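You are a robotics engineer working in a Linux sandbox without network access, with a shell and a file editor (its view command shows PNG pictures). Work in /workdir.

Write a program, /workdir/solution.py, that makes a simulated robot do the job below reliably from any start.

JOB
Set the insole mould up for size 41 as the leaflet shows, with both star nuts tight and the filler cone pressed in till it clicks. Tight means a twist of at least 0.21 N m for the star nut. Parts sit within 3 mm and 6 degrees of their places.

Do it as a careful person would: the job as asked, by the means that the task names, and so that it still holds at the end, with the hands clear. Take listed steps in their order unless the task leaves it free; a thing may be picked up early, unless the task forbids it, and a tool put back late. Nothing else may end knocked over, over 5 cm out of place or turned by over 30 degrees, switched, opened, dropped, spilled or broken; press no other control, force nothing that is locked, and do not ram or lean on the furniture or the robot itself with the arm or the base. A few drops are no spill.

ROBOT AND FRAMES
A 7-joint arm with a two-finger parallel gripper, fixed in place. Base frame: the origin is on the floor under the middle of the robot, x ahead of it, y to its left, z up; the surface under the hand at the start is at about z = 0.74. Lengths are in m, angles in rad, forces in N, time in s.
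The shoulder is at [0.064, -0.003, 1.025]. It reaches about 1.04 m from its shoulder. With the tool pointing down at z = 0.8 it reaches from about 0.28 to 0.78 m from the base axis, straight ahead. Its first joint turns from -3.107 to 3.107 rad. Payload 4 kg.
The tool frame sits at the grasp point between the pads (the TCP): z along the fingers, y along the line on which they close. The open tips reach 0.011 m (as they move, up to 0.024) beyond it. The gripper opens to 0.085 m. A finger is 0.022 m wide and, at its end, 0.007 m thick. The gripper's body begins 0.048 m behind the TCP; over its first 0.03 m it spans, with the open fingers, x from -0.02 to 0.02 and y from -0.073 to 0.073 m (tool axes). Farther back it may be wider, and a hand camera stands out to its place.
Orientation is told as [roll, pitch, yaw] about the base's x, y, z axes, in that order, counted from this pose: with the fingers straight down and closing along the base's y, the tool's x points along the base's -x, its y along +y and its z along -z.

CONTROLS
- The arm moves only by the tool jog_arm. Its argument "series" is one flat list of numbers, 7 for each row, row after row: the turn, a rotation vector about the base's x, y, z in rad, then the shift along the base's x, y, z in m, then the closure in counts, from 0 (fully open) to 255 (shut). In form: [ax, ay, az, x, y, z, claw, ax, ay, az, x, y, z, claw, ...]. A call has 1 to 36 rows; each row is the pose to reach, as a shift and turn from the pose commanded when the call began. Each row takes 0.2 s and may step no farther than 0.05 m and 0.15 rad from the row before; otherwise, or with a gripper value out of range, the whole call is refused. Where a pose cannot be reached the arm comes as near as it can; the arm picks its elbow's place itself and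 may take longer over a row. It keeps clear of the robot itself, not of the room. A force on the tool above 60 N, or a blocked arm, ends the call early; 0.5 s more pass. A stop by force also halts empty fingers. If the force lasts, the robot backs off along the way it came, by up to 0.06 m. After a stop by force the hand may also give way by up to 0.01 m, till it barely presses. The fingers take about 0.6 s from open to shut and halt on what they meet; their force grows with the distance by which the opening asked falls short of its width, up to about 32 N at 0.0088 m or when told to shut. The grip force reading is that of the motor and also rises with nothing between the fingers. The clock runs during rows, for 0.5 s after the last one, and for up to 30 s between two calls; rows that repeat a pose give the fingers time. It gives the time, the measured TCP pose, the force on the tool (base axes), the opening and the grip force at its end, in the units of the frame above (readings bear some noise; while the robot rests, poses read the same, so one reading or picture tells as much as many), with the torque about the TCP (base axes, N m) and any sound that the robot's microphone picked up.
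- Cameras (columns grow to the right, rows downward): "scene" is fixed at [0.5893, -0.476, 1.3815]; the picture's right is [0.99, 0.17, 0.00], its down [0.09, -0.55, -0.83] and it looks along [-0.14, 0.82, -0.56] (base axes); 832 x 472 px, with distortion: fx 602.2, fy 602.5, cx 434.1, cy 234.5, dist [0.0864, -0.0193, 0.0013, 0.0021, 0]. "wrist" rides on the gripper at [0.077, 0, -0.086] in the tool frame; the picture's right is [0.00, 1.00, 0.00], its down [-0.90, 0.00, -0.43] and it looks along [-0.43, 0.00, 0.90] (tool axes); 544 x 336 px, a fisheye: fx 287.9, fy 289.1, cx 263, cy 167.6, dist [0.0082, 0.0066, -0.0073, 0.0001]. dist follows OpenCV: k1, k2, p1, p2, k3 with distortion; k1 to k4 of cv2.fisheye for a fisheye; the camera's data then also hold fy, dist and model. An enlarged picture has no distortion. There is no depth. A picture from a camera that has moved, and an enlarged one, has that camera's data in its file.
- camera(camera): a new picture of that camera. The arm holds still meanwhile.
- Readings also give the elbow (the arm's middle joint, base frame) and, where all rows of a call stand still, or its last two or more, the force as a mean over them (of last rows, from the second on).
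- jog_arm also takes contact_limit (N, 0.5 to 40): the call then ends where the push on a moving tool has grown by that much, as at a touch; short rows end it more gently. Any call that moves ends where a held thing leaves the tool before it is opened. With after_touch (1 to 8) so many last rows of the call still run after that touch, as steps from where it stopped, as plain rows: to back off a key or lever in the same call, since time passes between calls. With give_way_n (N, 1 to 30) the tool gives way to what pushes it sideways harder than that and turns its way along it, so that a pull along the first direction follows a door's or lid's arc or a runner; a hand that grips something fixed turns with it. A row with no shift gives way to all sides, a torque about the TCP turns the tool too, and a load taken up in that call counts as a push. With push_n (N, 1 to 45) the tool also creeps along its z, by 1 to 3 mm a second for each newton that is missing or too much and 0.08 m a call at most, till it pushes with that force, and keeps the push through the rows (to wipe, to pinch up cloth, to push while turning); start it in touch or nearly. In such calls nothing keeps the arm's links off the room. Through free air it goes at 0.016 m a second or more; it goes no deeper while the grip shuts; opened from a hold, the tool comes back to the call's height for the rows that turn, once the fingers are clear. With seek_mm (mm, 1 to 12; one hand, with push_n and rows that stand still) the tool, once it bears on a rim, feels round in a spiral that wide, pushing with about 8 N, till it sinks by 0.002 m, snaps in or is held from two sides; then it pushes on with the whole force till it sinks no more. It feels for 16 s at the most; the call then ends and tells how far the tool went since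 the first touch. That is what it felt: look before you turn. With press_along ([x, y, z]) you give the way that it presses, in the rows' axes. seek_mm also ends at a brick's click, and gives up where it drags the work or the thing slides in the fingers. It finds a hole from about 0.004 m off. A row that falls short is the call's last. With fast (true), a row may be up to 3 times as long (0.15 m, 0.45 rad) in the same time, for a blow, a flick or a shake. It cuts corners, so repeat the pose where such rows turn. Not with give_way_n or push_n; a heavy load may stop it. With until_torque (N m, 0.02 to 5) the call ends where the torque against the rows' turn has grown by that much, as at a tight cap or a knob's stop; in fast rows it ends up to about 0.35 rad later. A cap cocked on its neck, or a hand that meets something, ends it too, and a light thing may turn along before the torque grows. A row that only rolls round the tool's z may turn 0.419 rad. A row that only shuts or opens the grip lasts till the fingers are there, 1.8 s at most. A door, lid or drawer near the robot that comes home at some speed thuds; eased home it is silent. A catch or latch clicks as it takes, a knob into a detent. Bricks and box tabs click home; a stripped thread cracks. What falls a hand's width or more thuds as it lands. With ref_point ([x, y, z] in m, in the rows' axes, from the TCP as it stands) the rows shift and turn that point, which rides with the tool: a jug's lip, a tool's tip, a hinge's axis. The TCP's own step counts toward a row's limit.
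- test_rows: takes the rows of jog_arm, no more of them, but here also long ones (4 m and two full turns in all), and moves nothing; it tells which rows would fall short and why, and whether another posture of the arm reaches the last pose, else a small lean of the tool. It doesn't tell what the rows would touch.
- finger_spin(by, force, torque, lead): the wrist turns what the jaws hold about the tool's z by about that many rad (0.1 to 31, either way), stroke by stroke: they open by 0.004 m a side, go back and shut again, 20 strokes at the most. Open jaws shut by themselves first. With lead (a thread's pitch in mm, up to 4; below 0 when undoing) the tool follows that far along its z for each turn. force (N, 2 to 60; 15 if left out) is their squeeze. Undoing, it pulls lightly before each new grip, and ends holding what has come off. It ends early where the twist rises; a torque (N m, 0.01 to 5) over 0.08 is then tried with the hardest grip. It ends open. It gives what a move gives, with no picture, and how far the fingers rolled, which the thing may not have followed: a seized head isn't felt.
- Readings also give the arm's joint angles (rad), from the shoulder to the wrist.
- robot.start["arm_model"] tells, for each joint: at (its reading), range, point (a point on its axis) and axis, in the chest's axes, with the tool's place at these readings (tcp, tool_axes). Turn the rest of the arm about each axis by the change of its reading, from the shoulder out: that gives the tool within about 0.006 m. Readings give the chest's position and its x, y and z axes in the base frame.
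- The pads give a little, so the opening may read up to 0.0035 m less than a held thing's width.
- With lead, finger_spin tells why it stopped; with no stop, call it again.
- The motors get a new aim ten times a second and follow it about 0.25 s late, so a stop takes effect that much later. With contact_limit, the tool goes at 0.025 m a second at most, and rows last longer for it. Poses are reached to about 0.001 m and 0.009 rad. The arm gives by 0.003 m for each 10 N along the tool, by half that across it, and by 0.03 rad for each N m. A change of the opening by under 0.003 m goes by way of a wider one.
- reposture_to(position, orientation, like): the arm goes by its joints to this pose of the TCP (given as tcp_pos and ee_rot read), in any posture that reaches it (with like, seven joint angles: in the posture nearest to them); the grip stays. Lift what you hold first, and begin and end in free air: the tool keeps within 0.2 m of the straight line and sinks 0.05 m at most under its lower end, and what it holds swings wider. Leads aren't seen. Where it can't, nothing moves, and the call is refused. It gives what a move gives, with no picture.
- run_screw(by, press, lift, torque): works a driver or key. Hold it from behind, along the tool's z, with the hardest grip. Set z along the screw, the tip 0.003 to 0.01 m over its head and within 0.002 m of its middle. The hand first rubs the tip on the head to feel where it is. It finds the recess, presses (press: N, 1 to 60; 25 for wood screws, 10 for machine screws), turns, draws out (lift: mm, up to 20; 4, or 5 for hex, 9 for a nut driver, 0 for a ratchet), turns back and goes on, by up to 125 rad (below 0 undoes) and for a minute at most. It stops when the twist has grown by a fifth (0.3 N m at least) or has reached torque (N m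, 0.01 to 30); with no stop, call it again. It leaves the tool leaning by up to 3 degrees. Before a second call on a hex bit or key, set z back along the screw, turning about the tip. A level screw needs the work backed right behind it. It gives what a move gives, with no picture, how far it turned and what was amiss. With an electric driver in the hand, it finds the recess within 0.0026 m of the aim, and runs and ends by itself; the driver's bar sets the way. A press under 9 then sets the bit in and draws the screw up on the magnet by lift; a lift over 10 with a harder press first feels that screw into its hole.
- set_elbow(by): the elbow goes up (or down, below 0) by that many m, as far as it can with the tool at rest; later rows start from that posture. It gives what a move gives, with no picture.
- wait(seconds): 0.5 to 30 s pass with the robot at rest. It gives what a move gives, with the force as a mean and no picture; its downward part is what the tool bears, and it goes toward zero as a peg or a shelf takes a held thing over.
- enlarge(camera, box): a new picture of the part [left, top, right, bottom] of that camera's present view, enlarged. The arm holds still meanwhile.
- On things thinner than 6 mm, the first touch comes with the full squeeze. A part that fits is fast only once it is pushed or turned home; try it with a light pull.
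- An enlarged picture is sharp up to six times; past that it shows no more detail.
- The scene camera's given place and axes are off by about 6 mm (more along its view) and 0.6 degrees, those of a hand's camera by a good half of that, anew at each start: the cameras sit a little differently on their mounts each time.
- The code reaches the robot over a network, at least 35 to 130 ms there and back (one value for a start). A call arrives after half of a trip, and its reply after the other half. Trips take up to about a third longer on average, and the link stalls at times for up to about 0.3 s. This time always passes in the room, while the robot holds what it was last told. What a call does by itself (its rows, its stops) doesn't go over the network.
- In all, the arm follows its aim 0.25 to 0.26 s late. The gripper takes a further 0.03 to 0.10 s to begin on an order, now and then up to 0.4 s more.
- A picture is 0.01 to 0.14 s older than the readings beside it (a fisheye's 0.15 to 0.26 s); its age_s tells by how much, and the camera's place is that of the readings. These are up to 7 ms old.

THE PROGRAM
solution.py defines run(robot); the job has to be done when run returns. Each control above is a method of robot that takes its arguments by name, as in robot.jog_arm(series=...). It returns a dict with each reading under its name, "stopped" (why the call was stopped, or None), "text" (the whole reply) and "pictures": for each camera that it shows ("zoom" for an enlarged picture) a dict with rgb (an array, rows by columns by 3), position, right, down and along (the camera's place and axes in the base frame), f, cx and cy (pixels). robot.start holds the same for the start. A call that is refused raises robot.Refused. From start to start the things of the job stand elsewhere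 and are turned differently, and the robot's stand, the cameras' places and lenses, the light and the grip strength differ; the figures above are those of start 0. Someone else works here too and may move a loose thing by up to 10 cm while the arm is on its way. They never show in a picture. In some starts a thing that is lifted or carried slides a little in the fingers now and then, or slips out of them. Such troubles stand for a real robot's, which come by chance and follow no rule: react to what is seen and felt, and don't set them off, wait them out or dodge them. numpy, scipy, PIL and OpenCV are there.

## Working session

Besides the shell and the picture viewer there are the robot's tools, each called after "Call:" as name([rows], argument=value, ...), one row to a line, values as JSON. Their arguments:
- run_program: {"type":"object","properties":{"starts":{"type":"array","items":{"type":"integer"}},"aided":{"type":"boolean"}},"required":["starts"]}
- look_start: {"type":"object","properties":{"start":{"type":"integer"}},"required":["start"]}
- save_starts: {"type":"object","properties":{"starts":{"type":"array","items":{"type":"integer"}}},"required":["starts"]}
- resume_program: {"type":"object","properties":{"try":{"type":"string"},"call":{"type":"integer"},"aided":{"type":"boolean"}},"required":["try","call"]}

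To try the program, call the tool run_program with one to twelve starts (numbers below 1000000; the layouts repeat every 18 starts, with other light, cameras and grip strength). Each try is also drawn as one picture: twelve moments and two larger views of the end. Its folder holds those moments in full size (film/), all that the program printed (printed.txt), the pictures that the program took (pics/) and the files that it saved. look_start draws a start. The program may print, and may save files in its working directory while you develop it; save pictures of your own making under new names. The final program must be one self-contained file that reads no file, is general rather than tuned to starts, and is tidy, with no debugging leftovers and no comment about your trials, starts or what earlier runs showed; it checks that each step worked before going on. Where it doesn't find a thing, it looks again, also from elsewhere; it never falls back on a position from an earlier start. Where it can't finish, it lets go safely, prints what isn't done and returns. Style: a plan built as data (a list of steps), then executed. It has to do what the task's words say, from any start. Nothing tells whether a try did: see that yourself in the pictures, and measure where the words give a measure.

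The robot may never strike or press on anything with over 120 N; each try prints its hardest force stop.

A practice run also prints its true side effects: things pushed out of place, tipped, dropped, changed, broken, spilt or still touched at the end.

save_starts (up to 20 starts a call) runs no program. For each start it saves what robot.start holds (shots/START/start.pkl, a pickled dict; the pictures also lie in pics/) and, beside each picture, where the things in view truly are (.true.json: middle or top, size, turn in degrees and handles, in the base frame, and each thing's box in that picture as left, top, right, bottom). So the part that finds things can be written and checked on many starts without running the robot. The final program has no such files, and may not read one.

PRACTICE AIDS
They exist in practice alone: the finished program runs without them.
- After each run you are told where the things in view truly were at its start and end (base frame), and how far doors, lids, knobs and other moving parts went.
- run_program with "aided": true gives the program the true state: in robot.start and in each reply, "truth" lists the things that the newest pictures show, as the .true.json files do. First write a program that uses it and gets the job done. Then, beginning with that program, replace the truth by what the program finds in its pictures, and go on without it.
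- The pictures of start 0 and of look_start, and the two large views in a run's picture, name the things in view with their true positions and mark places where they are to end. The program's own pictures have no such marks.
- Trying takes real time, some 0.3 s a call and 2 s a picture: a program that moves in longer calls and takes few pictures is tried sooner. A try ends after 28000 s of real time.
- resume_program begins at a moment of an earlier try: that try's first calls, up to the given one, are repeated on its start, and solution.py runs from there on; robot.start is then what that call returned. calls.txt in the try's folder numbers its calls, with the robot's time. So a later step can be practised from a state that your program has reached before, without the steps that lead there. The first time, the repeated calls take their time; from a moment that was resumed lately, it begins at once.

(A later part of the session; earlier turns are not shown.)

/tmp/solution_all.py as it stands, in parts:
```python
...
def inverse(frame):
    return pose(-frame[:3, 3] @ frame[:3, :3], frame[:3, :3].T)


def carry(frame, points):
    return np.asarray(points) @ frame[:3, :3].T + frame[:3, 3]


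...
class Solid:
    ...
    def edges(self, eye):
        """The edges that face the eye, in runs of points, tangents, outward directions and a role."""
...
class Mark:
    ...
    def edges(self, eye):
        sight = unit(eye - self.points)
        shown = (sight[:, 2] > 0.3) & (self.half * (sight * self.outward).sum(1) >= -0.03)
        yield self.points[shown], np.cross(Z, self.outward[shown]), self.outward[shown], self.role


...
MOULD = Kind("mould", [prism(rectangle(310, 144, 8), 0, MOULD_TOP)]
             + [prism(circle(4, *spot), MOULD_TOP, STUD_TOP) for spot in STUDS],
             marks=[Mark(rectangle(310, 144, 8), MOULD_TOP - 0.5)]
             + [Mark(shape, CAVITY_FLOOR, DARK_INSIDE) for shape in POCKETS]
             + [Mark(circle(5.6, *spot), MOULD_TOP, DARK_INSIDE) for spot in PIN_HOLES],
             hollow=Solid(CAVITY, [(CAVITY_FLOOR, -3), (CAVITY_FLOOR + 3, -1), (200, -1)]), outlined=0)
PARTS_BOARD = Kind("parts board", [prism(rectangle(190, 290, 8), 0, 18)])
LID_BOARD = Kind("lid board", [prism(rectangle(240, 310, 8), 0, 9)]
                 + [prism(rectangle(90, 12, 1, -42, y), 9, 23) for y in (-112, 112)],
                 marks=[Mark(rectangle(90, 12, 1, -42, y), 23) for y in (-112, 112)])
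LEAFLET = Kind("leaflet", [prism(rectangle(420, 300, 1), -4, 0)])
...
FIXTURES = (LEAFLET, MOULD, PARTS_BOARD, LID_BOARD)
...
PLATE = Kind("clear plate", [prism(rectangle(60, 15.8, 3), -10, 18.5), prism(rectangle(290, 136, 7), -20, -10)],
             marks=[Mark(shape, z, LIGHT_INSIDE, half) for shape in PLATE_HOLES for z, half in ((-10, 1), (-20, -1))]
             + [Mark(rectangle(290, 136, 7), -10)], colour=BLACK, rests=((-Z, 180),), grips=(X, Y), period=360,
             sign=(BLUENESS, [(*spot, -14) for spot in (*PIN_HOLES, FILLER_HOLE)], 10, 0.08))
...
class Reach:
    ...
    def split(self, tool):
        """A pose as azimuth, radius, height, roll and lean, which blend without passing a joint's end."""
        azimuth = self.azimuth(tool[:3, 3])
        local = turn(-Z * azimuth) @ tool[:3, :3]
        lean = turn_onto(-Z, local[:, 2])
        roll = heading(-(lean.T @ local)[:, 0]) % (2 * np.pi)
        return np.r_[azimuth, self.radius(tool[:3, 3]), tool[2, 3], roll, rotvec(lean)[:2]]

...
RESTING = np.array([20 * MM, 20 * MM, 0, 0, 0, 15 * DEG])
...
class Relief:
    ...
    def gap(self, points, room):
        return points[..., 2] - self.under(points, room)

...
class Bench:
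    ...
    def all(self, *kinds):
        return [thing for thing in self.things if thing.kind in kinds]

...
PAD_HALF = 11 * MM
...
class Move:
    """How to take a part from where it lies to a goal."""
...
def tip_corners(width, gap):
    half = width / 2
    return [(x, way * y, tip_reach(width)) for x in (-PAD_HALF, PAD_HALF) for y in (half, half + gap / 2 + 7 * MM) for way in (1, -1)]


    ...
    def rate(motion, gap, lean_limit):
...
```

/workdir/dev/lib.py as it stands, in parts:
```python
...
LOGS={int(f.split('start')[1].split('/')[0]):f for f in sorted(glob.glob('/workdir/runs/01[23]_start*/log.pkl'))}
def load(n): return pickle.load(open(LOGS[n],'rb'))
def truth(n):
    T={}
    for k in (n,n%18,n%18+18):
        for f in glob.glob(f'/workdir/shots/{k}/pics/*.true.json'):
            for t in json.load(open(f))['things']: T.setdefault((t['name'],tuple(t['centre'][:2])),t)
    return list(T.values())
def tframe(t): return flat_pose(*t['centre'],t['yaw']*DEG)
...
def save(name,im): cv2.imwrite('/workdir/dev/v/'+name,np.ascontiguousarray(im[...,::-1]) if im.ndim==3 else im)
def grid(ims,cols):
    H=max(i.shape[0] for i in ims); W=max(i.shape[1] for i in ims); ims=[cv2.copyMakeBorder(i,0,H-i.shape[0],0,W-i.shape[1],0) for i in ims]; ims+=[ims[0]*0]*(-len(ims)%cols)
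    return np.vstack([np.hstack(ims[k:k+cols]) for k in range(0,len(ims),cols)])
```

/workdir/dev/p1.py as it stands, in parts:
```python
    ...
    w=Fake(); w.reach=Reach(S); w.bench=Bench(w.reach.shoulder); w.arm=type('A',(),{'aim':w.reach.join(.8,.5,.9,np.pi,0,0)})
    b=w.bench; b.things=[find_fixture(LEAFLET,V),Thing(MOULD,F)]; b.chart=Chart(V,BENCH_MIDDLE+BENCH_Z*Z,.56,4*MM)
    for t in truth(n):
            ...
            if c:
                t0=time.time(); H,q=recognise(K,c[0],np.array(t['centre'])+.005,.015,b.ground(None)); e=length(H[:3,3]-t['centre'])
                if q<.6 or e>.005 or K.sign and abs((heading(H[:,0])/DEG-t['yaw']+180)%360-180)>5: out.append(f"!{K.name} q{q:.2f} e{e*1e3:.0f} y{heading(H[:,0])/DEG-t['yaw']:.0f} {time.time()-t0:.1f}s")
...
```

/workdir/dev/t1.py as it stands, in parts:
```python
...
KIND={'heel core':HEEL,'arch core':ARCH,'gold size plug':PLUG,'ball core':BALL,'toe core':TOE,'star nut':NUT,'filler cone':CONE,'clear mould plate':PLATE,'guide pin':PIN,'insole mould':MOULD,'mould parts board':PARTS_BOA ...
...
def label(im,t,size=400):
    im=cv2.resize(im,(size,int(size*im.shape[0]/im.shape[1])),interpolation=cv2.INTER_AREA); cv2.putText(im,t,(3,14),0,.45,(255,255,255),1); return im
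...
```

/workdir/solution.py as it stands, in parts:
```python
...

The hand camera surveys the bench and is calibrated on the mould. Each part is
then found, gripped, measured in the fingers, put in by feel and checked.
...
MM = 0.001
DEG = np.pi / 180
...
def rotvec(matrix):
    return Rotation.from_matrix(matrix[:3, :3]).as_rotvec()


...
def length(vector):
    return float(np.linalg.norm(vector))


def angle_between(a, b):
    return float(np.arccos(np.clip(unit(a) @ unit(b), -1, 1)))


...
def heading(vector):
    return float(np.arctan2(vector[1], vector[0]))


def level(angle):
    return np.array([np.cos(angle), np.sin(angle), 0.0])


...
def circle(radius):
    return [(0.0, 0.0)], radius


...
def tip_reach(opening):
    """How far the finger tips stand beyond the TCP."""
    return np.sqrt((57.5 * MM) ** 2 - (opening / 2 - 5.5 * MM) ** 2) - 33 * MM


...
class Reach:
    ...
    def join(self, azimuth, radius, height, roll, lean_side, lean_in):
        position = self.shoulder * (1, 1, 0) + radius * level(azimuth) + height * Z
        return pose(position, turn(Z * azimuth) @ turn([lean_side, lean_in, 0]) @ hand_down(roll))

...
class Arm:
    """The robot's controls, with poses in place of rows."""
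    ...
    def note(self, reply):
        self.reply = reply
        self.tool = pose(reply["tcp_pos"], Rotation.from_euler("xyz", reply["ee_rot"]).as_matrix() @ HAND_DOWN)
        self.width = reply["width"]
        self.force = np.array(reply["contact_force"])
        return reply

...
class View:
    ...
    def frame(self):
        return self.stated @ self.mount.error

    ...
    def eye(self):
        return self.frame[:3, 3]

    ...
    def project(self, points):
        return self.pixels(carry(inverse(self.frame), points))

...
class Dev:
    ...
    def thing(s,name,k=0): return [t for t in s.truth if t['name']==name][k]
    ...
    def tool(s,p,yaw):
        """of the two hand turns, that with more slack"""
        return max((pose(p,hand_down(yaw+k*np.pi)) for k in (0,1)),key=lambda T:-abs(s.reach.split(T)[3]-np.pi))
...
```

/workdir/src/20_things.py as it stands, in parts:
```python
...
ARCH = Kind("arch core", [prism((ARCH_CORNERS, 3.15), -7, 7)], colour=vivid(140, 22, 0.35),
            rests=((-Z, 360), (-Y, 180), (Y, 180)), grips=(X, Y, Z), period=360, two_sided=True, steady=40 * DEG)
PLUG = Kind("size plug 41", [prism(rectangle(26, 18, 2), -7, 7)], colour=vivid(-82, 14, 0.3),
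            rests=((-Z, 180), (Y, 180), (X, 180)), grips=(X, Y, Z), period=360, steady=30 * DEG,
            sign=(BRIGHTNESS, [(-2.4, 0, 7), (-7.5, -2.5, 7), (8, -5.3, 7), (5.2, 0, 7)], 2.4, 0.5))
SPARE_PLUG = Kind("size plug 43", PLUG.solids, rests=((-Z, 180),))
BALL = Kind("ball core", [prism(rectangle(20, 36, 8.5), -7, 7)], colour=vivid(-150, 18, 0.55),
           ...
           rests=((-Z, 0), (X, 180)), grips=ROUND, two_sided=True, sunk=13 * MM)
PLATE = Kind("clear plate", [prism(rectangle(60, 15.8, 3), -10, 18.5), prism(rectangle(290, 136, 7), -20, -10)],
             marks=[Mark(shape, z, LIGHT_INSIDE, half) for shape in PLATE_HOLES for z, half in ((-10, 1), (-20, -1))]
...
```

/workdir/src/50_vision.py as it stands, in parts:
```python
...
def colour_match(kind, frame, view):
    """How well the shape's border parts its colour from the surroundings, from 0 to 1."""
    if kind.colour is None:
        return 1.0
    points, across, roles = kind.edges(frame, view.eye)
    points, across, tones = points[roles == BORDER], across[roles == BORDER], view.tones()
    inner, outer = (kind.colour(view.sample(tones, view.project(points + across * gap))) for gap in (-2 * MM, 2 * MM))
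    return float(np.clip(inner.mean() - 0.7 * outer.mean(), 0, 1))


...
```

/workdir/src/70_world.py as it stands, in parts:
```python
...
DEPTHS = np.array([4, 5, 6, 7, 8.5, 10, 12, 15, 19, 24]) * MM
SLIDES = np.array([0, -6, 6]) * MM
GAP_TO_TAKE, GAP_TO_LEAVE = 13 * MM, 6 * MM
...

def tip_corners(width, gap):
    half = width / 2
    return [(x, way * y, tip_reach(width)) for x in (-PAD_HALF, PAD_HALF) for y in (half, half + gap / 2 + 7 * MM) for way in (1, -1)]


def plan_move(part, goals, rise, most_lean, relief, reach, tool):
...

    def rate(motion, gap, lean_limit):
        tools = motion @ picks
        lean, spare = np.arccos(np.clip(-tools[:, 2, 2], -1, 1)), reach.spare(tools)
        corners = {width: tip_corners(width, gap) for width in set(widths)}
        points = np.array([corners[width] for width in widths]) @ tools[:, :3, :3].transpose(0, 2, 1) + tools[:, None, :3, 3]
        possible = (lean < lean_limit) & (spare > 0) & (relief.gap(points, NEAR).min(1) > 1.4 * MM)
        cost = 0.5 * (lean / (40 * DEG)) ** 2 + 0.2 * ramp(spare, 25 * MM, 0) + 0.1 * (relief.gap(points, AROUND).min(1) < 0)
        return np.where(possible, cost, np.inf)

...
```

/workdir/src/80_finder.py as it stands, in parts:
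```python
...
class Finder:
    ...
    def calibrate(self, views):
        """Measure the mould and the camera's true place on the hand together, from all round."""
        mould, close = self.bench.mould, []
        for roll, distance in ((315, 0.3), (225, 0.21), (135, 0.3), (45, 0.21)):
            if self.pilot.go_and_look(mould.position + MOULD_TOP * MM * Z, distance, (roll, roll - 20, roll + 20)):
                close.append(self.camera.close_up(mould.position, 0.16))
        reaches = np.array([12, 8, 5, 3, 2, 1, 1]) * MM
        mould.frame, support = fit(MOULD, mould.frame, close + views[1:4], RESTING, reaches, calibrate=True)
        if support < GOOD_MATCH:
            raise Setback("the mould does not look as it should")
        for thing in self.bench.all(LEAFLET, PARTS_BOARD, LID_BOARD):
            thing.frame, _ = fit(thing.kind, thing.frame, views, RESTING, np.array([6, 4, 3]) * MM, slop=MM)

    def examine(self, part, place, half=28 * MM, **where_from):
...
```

View /workdir/dev/v/a.png

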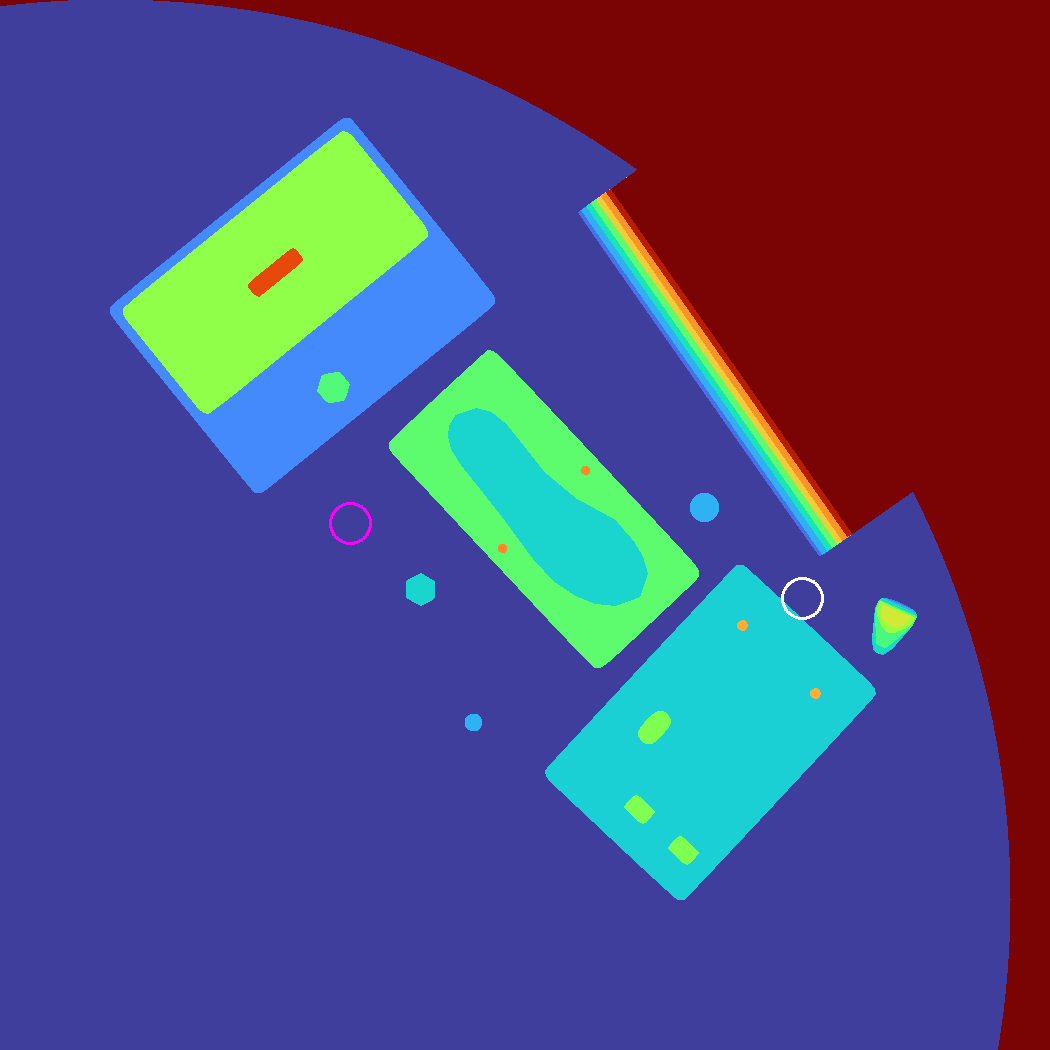

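```bash
cd /workdir; cat > dev/p3.py <<'EOF'
exec(open('/workdir/dev/t1.py').read().split("if __name__")[0])
ims=[]
for n in LOGS:
    L=load(n); TT=truth(n); boards=[t for t in TT if t['name'] in('mould parts board','mould lid board','insole mould')]
    for t,T,p in L['close']:
        if 'mould' in t['name']: continue
        K=KIND[t['name']]; P=carry(tframe(t),K.skin)
        for bd in boards:
            if t['foot_top_z'][0]>.7405: continue
            Q=carry(inverse(tframe(bd)),P); d=np.maximum(abs(Q[:,0])-bd['size'][0]/2,abs(Q[:,1])-bd['size'][1]/2).min()
            if d<.014: ims.append(label(p['rgb'].copy(),f"{n} {t['name']} {bd['name']} {d*1e3:.0f}",300)); print(n,t['name'],bd['name'],round(d*1e3,1))
save('a.png',grid(ims,5))
EOF
python3 dev/p3.py
```

```text
19 heel core mould parts board 1.3
24 arch core mould parts board 1.7
24 filler cone mould parts board -5.8
31 arch core mould parts board 1.7
33 heel core mould parts board -0.6
33 arch core mould parts board 4.9
20 star nut mould lid board 4.8
22 heel core mould parts board 11.2
22 filler cone mould parts board -4.3
23 filler cone mould parts board -7.2
23 heel core mould parts board 10.0
34 arch core mould parts board 10.9
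34 heel core mould parts board 11.9
```

View /workdir/dev/v/a.png

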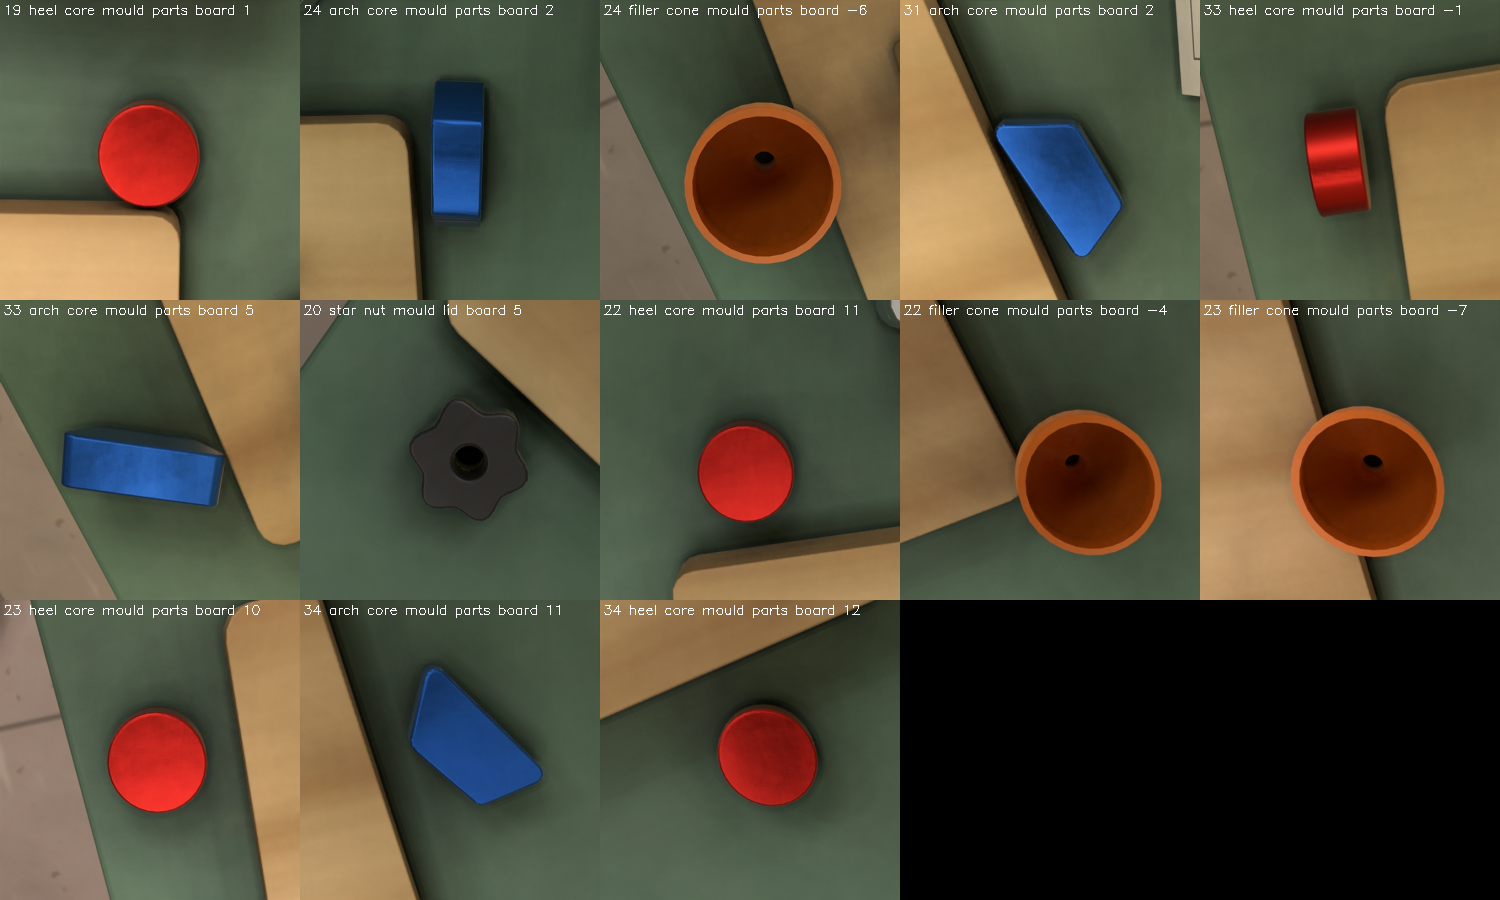

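```bash
cd /workdir; cat > dev/ed.py <<'EOF'
def sub(f,a,b,n=1):
    import glob
    f=glob.glob(f'/workdir/src/{f}*')[0]
    s=open(f).read(); assert s.count(a)==n,(f,a,s.count(a)); open(f,'w').write(s.replace(a,b))
EOF
python3 - <<'EOF'
exec(open('/workdir/dev/ed.py').read())
sub('20','''rests=((-Z, 360), (-Y, 180), (Y, 180)), grips=(X, Y, Z), period=360, two_sided=True, steady=40 * DEG)''','''rests=((-Z, 360), (-Y, 180), (Y, 180)), grips=(X, Y, Z, level(25.8 * DEG), level(-25.8 * DEG)),
            period=360, two_sided=True, steady=40 * DEG)''')
sub('50','''    if kind.colour is None:
        return 1.0''','''    if kind.colour is None or kind is PLATE:
        return 1.0''')
sub('70','SLIDES = np.array([0, -6, 6]) * MM','SLIDES = np.array([0, -5, 5, -8, 8]) * MM')
sub('70','''    def rate(motion, gap, lean_limit):
        tools = motion @ picks
        lean, spare = np.arccos(np.clip(-tools[:, 2, 2], -1, 1)), reach.spare(tools)
        corners = {width: tip_corners(width, gap) for width in set(widths)}
        points = np.array([corners[width] for width in widths]) @ tools[:, :3, :3].transpose(0, 2, 1) + tools[:, None, :3, 3]
''','''    def rate(motion, gap, lean_limit):
        tools = motion @ picks
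        lean, spare = np.arccos(np.clip(-tools[:, 2, 2], -1, 1)), reach.spare(tools)
        points = tip_corners(widths, gap) @ tools[:, :3, :3].transpose(0, 2, 1) + tools[:, None, :3, 3]
''')
sub('70','''def tip_corners(width, gap):
    half = width / 2
    return [(x, way * y, tip_reach(width)) for x in (-PAD_HALF, PAD_HALF) for y in (half, half + gap / 2 + 7 * MM) for way in (1, -1)]
''','''def tip_corners(widths, gap):
    """For each width, the corners of the space that the finger tips sweep as they open by the gap."""
    corners = [(np.full_like(widths, x), way * (widths / 2 + out), tip_reach(widths))
               for x in (-PAD_HALF, PAD_HALF) for out in (0, gap / 2 + 7 * MM) for way in (1, -1)]
    return np.array(corners).transpose(2, 0, 1)
''')
sub('80','''        for thing in self.bench.all(LEAFLET, PARTS_BOARD, LID_BOARD):
            thing.frame, _ = fit(thing.kind, thing.frame, views, RESTING, np.array([6, 4, 3]) * MM, slop=MM)
''','''        for thing in self.bench.all(LEAFLET, PARTS_BOARD, LID_BOARD):
            thing.frame, _ = fit(thing.kind, thing.frame, views, RESTING, np.array([6, 4, 3]) * MM, slop=MM)
''')
EOF
cat > dev/wrap.py <<'EOF'


# ================= dev wrapper
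import pickle,time,traceback,copy
np.set_printoptions(precision=1,suppress=True,linewidth=200)
class Dev:
    calls=[]; out=None; depth=0; clock=0; truth={}; shots=0; draw=True
def log(*a):
    if Dev.out is None: Dev.out=open('trace.txt','w')
    print('%4.0f #%d'%(Dev.clock,len(Dev.calls)),' '*Dev.depth+' '.join(str(x) for x in a),file=Dev.out,flush=True)
def brief(x):
    if isinstance(x,Kind): return x.name
    if isinstance(x,Thing): return x.kind.name+brief(x.frame)
    if isinstance(x,Seat): return x.kind.name
    if isinstance(x,Move): return f'Move(c{x.cost:.2f} w{x.width*1e3:.0f} lean>{angle_between((x.goal@inverse(x.grip))[:3,2],-Z)/DEG:.0f} goal{brief(x.goal)})'
    if isinstance(x,np.ndarray) and x.shape==(4,4): return '(%.1f %.1f %.1f y%.1f t%.1f)'%(*x[:3,3]*1e3,heading(x[:,0])/DEG,angle_between(x[:3,2],Z)/DEG)
    if isinstance(x,np.ndarray): return str(x*1e3)
    if isinstance(x,(float,np.floating)): return '%.4f'%x
    if isinstance(x,(tuple,list)): return '['+' '.join(brief(y) for y in x[:4])+']'
    if x is None or isinstance(x,(bool,np.bool_,int,str)): return str(x)
    return '.'
def traced(cls,name):
    f=getattr(cls,name)
    def g(self,*a,**k):
        log(name,*[brief(x) for x in a]); Dev.depth+=1
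        try: r=f(self,*a,**k)
        finally: Dev.depth-=1
        if r is not None: log(' ->',name,brief(r))
        return r
    setattr(cls,name,g)
for c,ns in ((Worker,'place screw_on click_in choose_move pick hover lower insert let_go put_down free_hand'),(Finder,'survey examine locate confirm check_mould refind_mould sits')):
    for n in ns.split():
        if hasattr(c,n): traced(c,n)
_fit=fit; _rec=recognise; _refine=refine
def overlay(kind,frame,v,floor,tag):
    if not Dev.draw: return
    im=v.rgb.copy(); P,A,R=kind.edges(frame,v.eye)
    for p,r,q in zip(v.project(P),R,P):
        if q[2]>floor: cv2.circle(im,(int(round(p[0])),int(round(p[1]))),1,[(0,255,255),(255,255,0),(255,0,255),(255,0,255)][r],-1)
    cv2.putText(im,f'{len(Dev.calls)} {tag}',(4,22),0,.7,(255,255,255),2); Dev.shots+=1
    cv2.imwrite('o%03d_%d.jpg'%(len(Dev.calls),Dev.shots),im[...,::-1])
def near_truth(kind,frame):
    w={'size plug 41':'gold','size plug 43':'grey','clear plate':'plate','mould':'insole'}.get(kind.name,kind.name)
    c=[t for t in Dev.truth.values() if w in t['name']]
    if not c: return ''
    t=min(c,key=lambda t:length(frame[:3,3]-t['centre'])); return 'err%s y%.0f t%s'%((frame[:3,3]-t['centre'])*1e3,t['yaw'],t['tilt'])
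def fit(kind,frame,views,play,reaches,axes=np.eye(3),**k):
    G,s=_fit(kind,frame,views,play,reaches,axes,**k)
    import sys; who=sys._getframe(1).f_code.co_name
    if who=='refine': who=sys._getframe(2).f_code.co_name
    if who not in('recognise','find_fixture'):
        log('fit',who,kind.name,'s%.2f'%s,'d',(G[:3,3]-frame[:3,3])@axes*1e3,rotvec(G@inverse(frame))@axes/DEG,near_truth(kind,G))
        if k.get('calibrate'): m=views[0].mount.offsets; log('mount',m[:3]*1e3,m[3:]/DEG,brief(G))
        if kind not in FIXTURES or kind is MOULD: overlay(kind,G,views[-1],k.get('floor',0),f'{who} {s:.2f}')
    return G,s
def recognise(kind,view,*a):
    G,q=_rec(kind,view,*a); log('recognise',kind.name,'q%.2f'%q,brief(G),near_truth(kind,G)); overlay(kind,G,view,0,f'rec {q:.2f}'); return G,q
class Rec:
    def __init__(s,robot): s.r=robot; s.start=robot.start; s.Refused=robot.Refused
    def __getattr__(s,name):
        def call(**k):
            r=getattr(s.r,name)(**k); Dev.calls.append((name,k,r)); Dev.clock=r.get('clock',Dev.clock)
            if r.get('truth'): Dev.truth={(t['name'],i):t for i,t in enumerate(r['truth'])}
            extra=[l for l in r['text'].split('\n') if re.search('heard|reach|felt|went|rolled',l)]
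            if r.get('stopped') or extra or 'push_n' in k: log('*',name,{a:b for a,b in k.items() if a!='series'},str(r.get('stopped'))[:90],'|'.join(extra)[:200],np.array(r['tcp_pos'])*1e3,'F',r['contact_force'],'w%.1f'%(r['width']*1e3))
            return r
        return call
_settle=Arm.settle
def settle(s,target,point=(0,0,0)):
    n=len(Dev.calls); _settle(s,target,point); log('settle',len(Dev.calls)-n,(carry(s.tool,point)-carry(target,point))*1e3,rotvec(s.tool@inverse(target))*1e3,'w%.1f'%(s.width*1e3))
Arm.settle=settle
_print=print
def print(*a,**k):
    _print(*a,**k)
    if 'file' not in k: log('PRINT',*a)
_run=run
def run(robot):
    try: _run(Rec(robot))
    except Exception: _print(traceback.format_exc()[-900:],file=Dev.out,flush=True); _print(traceback.format_exc()[-500:])
    finally:
        _print('t=%.0f calls=%d'%(Dev.clock,len(Dev.calls)))
        if Dev.draw: pickle.dump((robot.start,Dev.calls),open('calls.pkl','wb'))
EOF
cat > dev/build.sh <<'EOF'
cd /workdir; cat src/*.py > solution.py; [ "$1" = clean ] || cat dev/wrap.py >> solution.py; python3 -c "import solution" && rm -rf __pycache__
EOF
sh dev/build.sh; time python3 dev/p1.py 31 24 34
```

```text
31 !clear plate q0.55 e9 y-0 3.3s | arch S1.3/w39/10>10 0.7/w21 | heel 1.2/w28/10>10 | plug 0.6/w18 | toe 0.9/w17 | ball 0.5/w20 | pin 0.4/w10 | pin 0.4/w10/5>5 | plat 0.3/w16 | nut 0.4/w29 | nut 0.4/w29 | cone S3.7/w40/25>25 1.7/w40/25>54
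24 !clear plate q0.68 e6 y-1 3.1s | !arch core q0.85 e6 y0 0.4s | !guide pin q0.79 e5 y-135 0.2s | !star nut q0.78 e5 y-119 0.3s | arch S2.7/w14/20>53 0.7/w21 | heel 1.2/w28/10>10 | plug 0.6/w18 | toe 0.9/w17 | ball 0.5/w20 | pin 0.4/w10 | pin 0.4/w10 | plat 0.3/w16 | nut 0.4/w29 | nut 0.4/w29 | cone 0.5/w40
34 !clear plate q0.49 e15 y1 1.6s | arch 1.4/w39/10>10 | heel 1.2/w28/10>10 | plug 0.6/w18 | toe 0.9/w17 | ball 0.5/w20 | pin 0.4/w10 | pin 0.4/w10/5>5 | plat 0.3/w16 | nut 0.4/w29 | nut 0.4/w29 | cone 0.5/w40/5>5
real	0m34.977s
user	0m34.679s
sys	0m0.345s
```

Call:
run_program(starts=[45,38,42], aided=true)

```text
start 45: the program ran to its end; ended at 1236 s after 482 calls; force stops 0; side effects: none; picture: runs/018_start45/film.png
truly, at the start (base frame, m): insole mould middle [0.353, 0.479, 0.767], turned -46.0 degrees; heel core middle [0.219, 0.443, 0.747], turned 97.0 degrees; arch core middle [0.716, 0.31, 0.747], turned -96.0 degrees; gold size plug middle [0.487, 0.118, 0.765], turned -43.0 degrees; ball core middle [0.458, 0.241, 0.765], turned -43.0 degrees; toe core middle [0.391, 0.209, 0.765], turned 169.0 degrees; guide pin middle [0.546, 0.343, 0.767], turned 137.0 degrees; guide pin middle [0.619, 0.275, 0.767], turned 137.0 degrees; clear mould plate middle [0.068, 0.686, 0.783], turned 42.0 degrees; star nut middle [0.254, 0.388, 0.749], turned 65.0 degrees; star nut middle [0.05, 0.497, 0.758], turned 126.0 degrees; filler cone middle [0.334, 0.322, 0.764], turned 4.0 degrees; grey size plug middle [0.443, 0.159, 0.765], turned -43.0 degrees; mould parts board middle [0.515, 0.236, 0.749], turned -43.0 degrees
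truly, at the end (base frame, m): insole mould middle [0.353, 0.479, 0.767], turned -46.0 degrees; heel core middle [0.286, 0.547, 0.761], turned 66.0 degrees; arch core middle [0.322, 0.505, 0.761], turned -46.0 degrees; gold size plug middle [0.361, 0.466, 0.761], turned -46.0 degrees; ball core middle [0.394, 0.437, 0.761], turned -46.0 degrees; toe core middle [0.43, 0.409, 0.761], turned 172.0 degrees; guide pin middle [0.225, 0.539, 0.776], turned 168.0 degrees; guide pin middle [0.409, 0.35, 0.776], turned 168.0 degrees; clear mould plate middle [0.353, 0.48, 0.789], turned -46.0 degrees; star nut middle [0.312, 0.439, 0.788], turned 53.0 degrees; star nut middle [0.394, 0.518, 0.788], turned 107.0 degrees; filler cone middle [0.408, 0.418, 0.795], turned 6.0 degrees; mould parts board middle [0.515, 0.236, 0.749], turned -43.0 degrees; mould leaflet middle [0.526, 0.685, 0.873], turned -31.0 degrees; grey size plug middle [0.443, 0.159, 0.765], turned -43.0 degrees; mould lid board middle [0.096, 0.655, 0.751], turned -48.0 degrees
setback: the size plug 41 does not sit in its place
setback: the size plug 41 does not sit in its place
setback: the filler cone does not sit in its place
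done: the mould is set up for size 41
t=1236 calls=482

start 38: the program ran to its end; ended at 227 s after 134 calls; force stops 0; side effects: none; picture: runs/018_start38/film.png
truly, at the start (base frame, m): insole mould middle [0.481, 0.51, 0.767], turned -32.0 degrees; heel core middle [0.75, 0.168, 0.747], turned -8.0 degrees; arch core middle [0.636, 0.097, 0.747], turned 123.0 degrees; gold size plug middle [0.607, 0.154, 0.765], turned -45.0 degrees; ball core middle [0.582, 0.278, 0.765], turned -45.0 degrees; toe core middle [0.676, 0.156, 0.747], turned 17.0 degrees; guide pin middle [0.674, 0.377, 0.767], turned 135.0 degrees; guide pin middle [0.745, 0.306, 0.767], turned 135.0 degrees; clear mould plate middle [0.156, 0.725, 0.783], turned 45.0 degrees; star nut middle [0.197, 0.507, 0.749], turned 129.0 degrees; star nut middle [0.365, 0.351, 0.749], turned -103.0 degrees; filler cone middle [0.839, 0.246, 0.764], turned 52.0 degrees; grey size plug middle [0.564, 0.197, 0.765], turned -45.0 degrees; mould parts board middle [0.639, 0.271, 0.749], turned -45.0 degrees
truly, at the end (base frame, m): insole mould middle [0.48, 0.509, 0.767], turned -31.0 degrees; heel core middle [0.75, 0.168, 0.747], turned -8.0 degrees; arch core middle [0.444, 0.527, 0.761], turned 149.0 degrees; gold size plug middle [0.607, 0.154, 0.765], turned -45.0 degrees; ball core middle [0.582, 0.278, 0.765], turned -45.0 degrees; toe core middle [0.676, 0.156, 0.747], turned 17.0 degrees; guide pin middle [0.674, 0.377, 0.767], turned 135.0 degrees; guide pin middle [0.745, 0.306, 0.767], turned 135.0 degrees; clear mould plate middle [0.156, 0.725, 0.783], turned 45.0 degrees; star nut middle [0.197, 0.507, 0.749], turned 129.0 degrees; star nut middle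 [0.365, 0.351, 0.749], turned -103.0 degrees; filler cone middle [0.839, 0.246, 0.764], turned 52.0 degrees; mould leaflet middle [0.704, 0.662, 0.873], turned -48.0 degrees; mould lid board middle [0.186, 0.695, 0.751], turned -45.0 degrees; mould parts board middle [0.639, 0.271, 0.749], turned -45.0 degrees; grey size plug middle [0.564, 0.197, 0.765], turned -45.0 degrees
setback: the arch core does not go in
setback: the arch core left the fingers
setback: the fingers did not close well on the arch core
setback: the fingers did not close well on the arch core
setback: the fingers did not close well on the arch core
not done: put in the arch core; put in the heel core; put in the size 41 plug; put in the toe core; put in the ball core; put in the first guide pin; put in the second guide pin; lay the clear plate on; tighten the first star nut; tighten the second star nut; press the filler cone in
t=227 calls=134

start 42: the program ran to its end; ended at 86 s after 53 calls; force stops 0; side effects: none; picture: runs/018_start42/film.png
truly, at the start (base frame, m): insole mould middle [0.422, 0.46, 0.767], turned -56.0 degrees; heel core middle [0.339, 0.27, 0.747], turned -115.0 degrees; arch core middle [0.621, 0.37, 0.75], turned 132.0 degrees; gold size plug middle [0.536, 0.083, 0.765], turned -45.0 degrees; ball core middle [0.511, 0.207, 0.765], turned -45.0 degrees; toe core middle [0.236, 0.359, 0.747], turned 56.0 degrees; guide pin middle [0.603, 0.306, 0.767], turned 135.0 degrees; guide pin middle [0.674, 0.235, 0.767], turned 135.0 degrees; clear mould plate middle [0.115, 0.679, 0.783], turned 43.0 degrees; star nut middle [0.295, 0.636, 0.758], turned 26.0 degrees; star nut middle [0.152, 0.567, 0.758], turned 126.0 degrees; filler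 cone middle [0.458, 0.085, 0.764], turned -51.0 degrees; grey size plug middle [0.494, 0.126, 0.765], turned -45.0 degrees; mould parts board middle [0.568, 0.2, 0.749], turned -45.0 degrees
truly, at the end (base frame, m): insole mould middle [0.422, 0.46, 0.767], turned -56.0 degrees; heel core middle [0.339, 0.27, 0.747], turned -115.0 degrees; arch core middle [0.621, 0.37, 0.75], turned 132.0 degrees; gold size plug middle [0.536, 0.083, 0.765], turned -45.0 degrees; ball core middle [0.511, 0.207, 0.765], turned -45.0 degrees; toe core middle [0.236, 0.359, 0.747], turned 56.0 degrees; guide pin middle [0.603, 0.306, 0.767], turned 135.0 degrees; guide pin middle [0.674, 0.235, 0.767], turned 135.0 degrees; clear mould plate middle [0.115, 0.679, 0.783], turned 43.0 degrees; star nut middle [0.295, 0.636, 0.758], turned 26.0 degrees; star nut middle [0.152, 0.567, 0.758], turned 126.0 degrees; filler cone middle [0.458, 0.085, 0.764], turned -51.0 degrees; mould parts board middle [0.568, 0.2, 0.749], turned -45.0 degrees; mould leaflet middle [0.577, 0.627, 0.873], turned -48.0 degrees; grey size plug middle [0.494, 0.126, 0.765], turned -45.0 degrees; upturned shoe middle [0.96, 0.281, 0.82], turned -45.0 degrees
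setback: there is no way to grip the arch core
setback: there is no way to grip the arch core
setback: there is no way to grip the arch core
setback: there is no way to grip the arch core
setback: there is no way to grip the arch core
not done: put in the arch core; put in the heel core; put in the size 41 plug; put in the toe core; put in the ball core; put in the first guide pin; put in the second guide pin; lay the clear plate on; tighten the first star nut; tighten the second star nut; press the filler cone in
t=86 calls=53
```

```bash
cd /workdir; ls -la --time-style=full-iso runs/018_start45/ | head -8; cut -c1-210 runs/018_start38/trace.txt | head -120
```

```text
total 92568
drwxr-xr-x  4 agent agent     4096 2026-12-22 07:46:21.434788750 +0000 .
drwxr-xr-x 37 agent agent     4096 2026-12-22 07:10:57.402711119 +0000 ..
-rw-r--r--  1 agent agent 85046750 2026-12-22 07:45:46.466787472 +0000 calls.pkl
-rw-r--r--  1 agent agent     9513 1970-01-01 00:00:00.000000000 +0000 calls.txt
drwxr-xr-x  2 agent agent     4096 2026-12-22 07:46:21.266788744 +0000 film
-rw-r--r--  1 agent agent  1493682 1970-01-01 00:00:00.000000000 +0000 film.png
-rw-r--r--  1 agent agent    53080 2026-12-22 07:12:01.430713459 +0000 o020_1.jpg
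   0 #0 survey
  34 #20  fit calibrate mould s0.72 d [-2.1  1.7 -0. ] [-0.  -0.   0.5] err[ -1.    0.3 -27. ] y-32 t0
  34 #20  mount [-0.3 -1.1  6.6] [ 0.3  0.3 -0.4] (480.0 510.3 740.0 y-31.6 t0.0)
  34 #20  fit calibrate leaflet s0.90 d [-5.8  1.7  0. ] [0.  0.  0.3] err[-19.7 -13.7  -0.6] y-48 t0
  34 #20  fit calibrate parts board s0.44 d [-2.   3.6  0. ] [0.  0.  0.4] err[-443.7  399.6   -9. ] y-45 t0
  34 #20  fit calibrate lid board s0.45 d [-3.1 -2.8  0. ] [ 0.  -0.   0.1] err[ -1.3  -0.1 -11. ] y-45 t0
  34 #20  examine arch core(632.5 97.5 756.0 y0.0 t0.0) [632.5  97.5 756. ]
  38 #22   recognise arch core q0.96 (635.5 97.6 747.0 y-56.5 t0.0) err[-0.5  0.6  0. ] y123 t180
  38 #22   -> examine True
  38 #22  examine heel core(742.5 165.0 756.0 y0.0 t0.0) [742.5 165.  756. ]
  40 #24   recognise heel core q0.79 (749.5 167.8 747.0 y-2.6 t0.0) err[-0.5 -0.2  0. ] y-8 t0
  40 #24   -> examine True
  40 #24  examine toe core(670.0 152.5 756.0 y0.0 t0.0) [670.  152.5 756. ]
  42 #26   recognise toe core q0.81 (675.4 155.3 747.0 y0.4 t0.0) err[-0.6 -0.7  0. ] y17 t0
  42 #26   -> examine True
  42 #26  examine size plug 41(610.0 150.0 756.0 y0.0 t0.0) [610. 150. 756.]
  44 #28   recognise size plug 41 q0.71 (604.3 159.8 747.0 y-44.4 t0.0) err[ -2.7   5.8 -18. ] y-45 t0
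  44 #28   -> examine True
  44 #28  examine filler cone(860.0 247.5 756.0 y0.0 t0.0) [860.  247.5 756. ]
  47 #30   recognise filler cone q0.85 (838.8 246.1 764.5 y-0.7 t0.0) err[-0.2  0.1  0.5] y52 t0
  47 #30   -> examine True
  47 #30  examine ball core(585.0 272.5 756.0 y0.0 t0.0) [585.  272.5 756. ]
  50 #32   recognise ball core q0.43 (577.5 281.6 747.0 y136.2 t0.0) err[ -4.5   3.6 -18. ] y-45 t0
  50 #32   -> examine False
  50 #32  examine star nut(365.0 347.5 756.0 y0.0 t0.0) [365.  347.5 756. ]
  52 #34   recognise star nut q0.85 (364.0 351.0 749.5 y17.1 t0.0) err[-1.   0.   0.5] y-103 t0
  52 #34   -> examine True
  52 #34  examine guide pin(303.7 701.4 768.0 y0.0 t0.0) [303.7 701.4 768. ]
  56 #36   recognise guide pin q0.34 (333.8 677.5 763.0 y45.0 t90.0) err[-340.2  300.5   -4. ] y135 t0
  56 #36   -> examine False
  56 #36  examine star nut(195.0 507.5 756.0 y0.0 t0.0) [195.  507.5 756. ]
  59 #38   recognise star nut q0.92 (197.0 506.8 749.5 y9.2 t0.0) err[-0.  -0.2  0.5] y129 t0
  59 #38   -> examine True
  59 #38  examine guide pin(233.6 772.7 768.0 y0.0 t0.0) [233.6 772.7 768. ]
  62 #40   recognise guide pin q0.67 (249.6 783.9 775.0 y134.8 t90.0) err[-424.4  406.9    8. ] y135 t0
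  62 #40   -> examine True
  62 #40  examine clear plate(156.0 730.0 780.0 y0.0 t0.0) [156. 730. 780.]
  65 #42   recognise clear plate q0.68 (156.0 725.4 783.0 y45.3 t0.0) err[-0.   0.4  0. ] y45 t0
  65 #42   -> examine True
  65 #42  examine size plug 43(122.5 593.4 768.0 y0.0 t0.0) [122.5 593.4 768. ]
  71 #44   recognise size plug 43 q0.45 (110.0 593.5 780.0 y43.8 t0.0) 
  71 #44   -> examine False
  71 #44 choose_move arch core(635.5 97.6 747.0 y-56.5 t0.0) arch core True
  71 #44  -> choose_move [Move(c0.65 w21 lean>0 goal(444.1 528.2 761.0 y-31.6 t0.0)) True]
  71 #44 pick arch core(635.5 97.6 747.0 y-56.5 t0.0) Move(c0.65 w21 lean>0 goal(444.1 528.2 761.0 y-31.6 t0.0))
  80 #47  confirm arch core(635.5 97.6 747.0 y-56.5 t0.0)
  80 #48   fit confirm arch core s0.98 d [ 0.1 -0.1 -0. ] [ 0.  -0.   0.1] err[-0.4  0.6  0. ] y123 t180
  80 #48   fit confirm arch core s0.99 d [ 0.   0.3 -1.1] [ 1.2 -0.3  0. ] err[-0.4  0.9 -1.1] y123 t180
  80 #48   fit confirm arch core s0.98 d [0. 0. 0.] [0. 0. 0.] err[-0.4  0.6  0. ] y123 t180
  80 #48   -> confirm True
  86 #53  settle 3 [0.1 0.5 0. ] [-1.7 -1.1 -3. ] w34.4
  89 #55  -> pick True
  89 #55 hover (444.1 528.2 761.0 y-31.6 t0.0) 0.0050
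  97 #58  fit measure_grip arch core s0.59 d [0.1 0.  0. ] [0.  0.2 0. ] err[-0.8  0.4  0.2] y148 t180
  97 #58  fit measure_grip arch core s0.89 d [ 2.4  0.1 -1.2] [0.1 2.8 0.1] err[ 1.2 -0.9  1.3] y148 t180
 102 #62  settle 4 [ 0.2  0.2 -0.3] [2.4 7.7 0.7] w20.7
 102 #62 check_mould [arch core(444.3 528.4 770.7 y-31.6 t0.5)]
 102 #63  fit check_mould mould s0.73 d [ 0.5 -0.4 -0. ] [-0.   0.  -0.3] err[ -0.5  -0.1 -27. ] y-32 t0
 102 #63  -> check_mould True
 102 #63 insert (444.1 528.2 761.0 y-31.6 t0.0) 0.0050
 102 #63  lower (444.1 528.2 761.0 y-31.6 t0.0)
 103 #64   * jog_arm {'contact_limit': 3} stopped in row 4: the force on the tool changed by as much as was asked; the commanded pos  [443.  529.3 789.9] F [-0.3, -0.2, -0.1] w20.7
 103 #64   -> lower 0.0056
 120 #65  * jog_arm {'push_n': 8, 'seek_mm': 4, 'press_along': [0, 0, -1]} None the tool went since the first touch: [0.0022, -0.0031, -0.0026] [445.  526.2 787. ] F [-1.1, 11.3, 5.4] w20.7
 120 #65 PRINT setback: the arch core does not go in
 120 #65 free_hand
 122 #66  put_down (635.6 97.6 747.0 y-56.4 t0.0)
 122 #66   hover (635.6 97.6 747.0 y-56.4 t0.0) .
 130 #68    * jog_arm {'contact_limit': 6} stopped in row 8: the force on the tool changed by as much as was asked; the commanded pos  [638.3  88.4 771.9] F [-0.5, 0.4, 0.4] w20.7
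 131 #69  * jog_arm {'contact_limit': 3} stopped in row 2: the force on the tool changed by as much as was asked; the commanded pos  [638.7  88.4 771.9] F [0.4, 0.7, 0.9] w20.7
 131 #69  let_go
 134 #71 locate arch core(638.8 86.5 748.7 y-56.7 t1.4)
 135 #72  examine arch core(638.8 86.5 748.7 y-56.7 t1.4) [638.8  86.5 748.7]
 137 #74   recognise arch core q0.99 (637.4 87.9 747.0 y-56.3 t0.0) err[-0.6 -0.1  0. ] y123 t180
 137 #74   -> examine True
 137 #74 choose_move arch core(637.4 87.9 747.0 y-56.3 t0.0) arch core True
 137 #74  -> choose_move [Move(c0.65 w21 lean>0 goal(444.1 528.2 761.0 y-31.6 t0.0)) True]
 137 #74 pick arch core(637.4 87.9 747.0 y-56.3 t0.0) Move(c0.65 w21 lean>0 goal(444.1 528.2 761.0 y-31.6 t0.0))
 140 #76  confirm arch core(637.4 87.9 747.0 y-56.3 t0.0)
 140 #77   fit confirm arch core s0.95 d [-0.1 -0.1 -0. ] [-0.   0.  -0.2] err[-0.6 -0.2  0. ] y123 t180
 140 #77   fit confirm arch core s0.97 d [-0.3  0.  -0.9] [-0.8  0.8 -0.1] err[-0.9 -0.1 -0.9] y123 t180
 140 #77   fit confirm arch core s0.91 d [0. 0. 0.] [0. 0. 0.] err[-0.6 -0.2  0. ] y123 t180
 140 #77   -> confirm True
 145 #80  settle 1 [ 0.2  0.4 -0.3] [-2.8  0.6 -4. ] w34.3
 147 #82  -> pick True
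 147 #82 hover (444.1 528.2 761.0 y-31.6 t0.0) 0.0050
 155 #85  fit measure_grip arch core s0.65 d [-0.2  0.  -0.1] [0.  0.2 0. ] err[0.3 0.5 0.4] y148 t179
 155 #85  fit measure_grip arch core s0.91 d [-0.9  0.3  1.8] [0.  1.7 0.3] err[-0.4  0.7 -1.5] y148 t179
 158 #88  settle 3 [-0.3 -0.3  0.4] [-1.9  1.5 -6. ] w20.8
 158 #88 check_mould [arch core(443.8 528.0 771.4 y-31.9 t0.1)]
 158 #89  fit check_mould mould s0.69 d [ 0.1 -1.9  0. ] [-0.  -0.   0.4] err[  0.1  -0.5 -27. ] y-31 t0
 158 #89  -> check_mould False
 158 #89 refind_mould
 172 #93  fit refind_mould mould s0.72 d [-0.1 -1.1  0. ] [0.  0.  0.5] err[ -0.1   0.3 -27. ] y-31 t0
 172 #93 hover (443.8 526.8 761.0 y-31.1 t0.0) 0.0050
 175 #94 PRINT setback: the arch core left the fingers
 175 #94 free_hand
 175 #94  let_go
 178 #96 locate arch core(444.3 527.1 769.0 y-31.0 t0.2)
 180 #97  examine arch core(444.3 527.1 769.0 y-31.0 t0.2) [444.3 527.1 769. ]
 181 #99   recognise arch core q0.55 (443.8 524.6 766.0 y-32.3 t0.0) err[0.8 0.6 2. ] y148 t161
 181 #99   -> examine True
 181 #99 choose_move arch core(443.8 524.6 766.0 y-32.3 t0.0) arch core True
 181 #99  -> choose_move [Move(c0.74 w21 lean>0 goal(443.8 526.8 761.0 y-31.1 t0.0)) True]
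 181 #99 pick arch core(443.8 524.6 766.0 y-32.3 t0.0) Move(c0.74 w21 lean>0 goal(443.8 526.8 761.0 y-31.1 t0.0))
 184 #101  confirm arch core(443.8 524.6 766.0 y-32.3 t0.0)
 184 #102   fit confirm arch core s0.55 d [ 0.5 -0.8 -0. ] [ 0.  -0.  -4.6] err[ 1.3 -0.2  2. ] y148 t161
 184 #102   fit confirm arch core s0.55 d [-0.  -0.3 -2.2] [ 1.3  0.7 -4.9] err[ 0.8  0.3 -0.2] y148 t161
 184 #102   fit confirm arch core s0.53 d [0. 0. 0.] [0. 0. 0.] err[ 1.3 -0.2  2. ] y148 t161
 184 #102   -> confirm True
 189 #105  settle 1 [-0.4  0.3 -0.1] [ 2.4 -1.8 -2. ] w33.6
 190 #106  * jog_arm {} stopped in row 1: the held thing left the tool; the commanded pose is now the measured one  [444.8 525.4 796. ] F [0.2, 0.3, 0.0] w0.2
 190 #106 PRINT setback: the fingers did not close well on the arch core
 190 #106 free_hand
 190 #106  let_go
 193 #108 locate arch core(444.3 523.8 766.0 y-36.9 t0.0)
 194 #109  examine arch core(444.3 523.8 766.0 y-36.9 t0.0) [444.3 523.8 766. ]
 196 #111   recognise arch core q0.65 (444.8 526.1 766.0 y-35.9 t0.0) err[-0.2 -0.9  3. ] y146 t167
 196 #111   -> examine True
 196 #111 choose_move arch core(444.8 526.1 766.0 y-35.9 t0.0) arch core True
```

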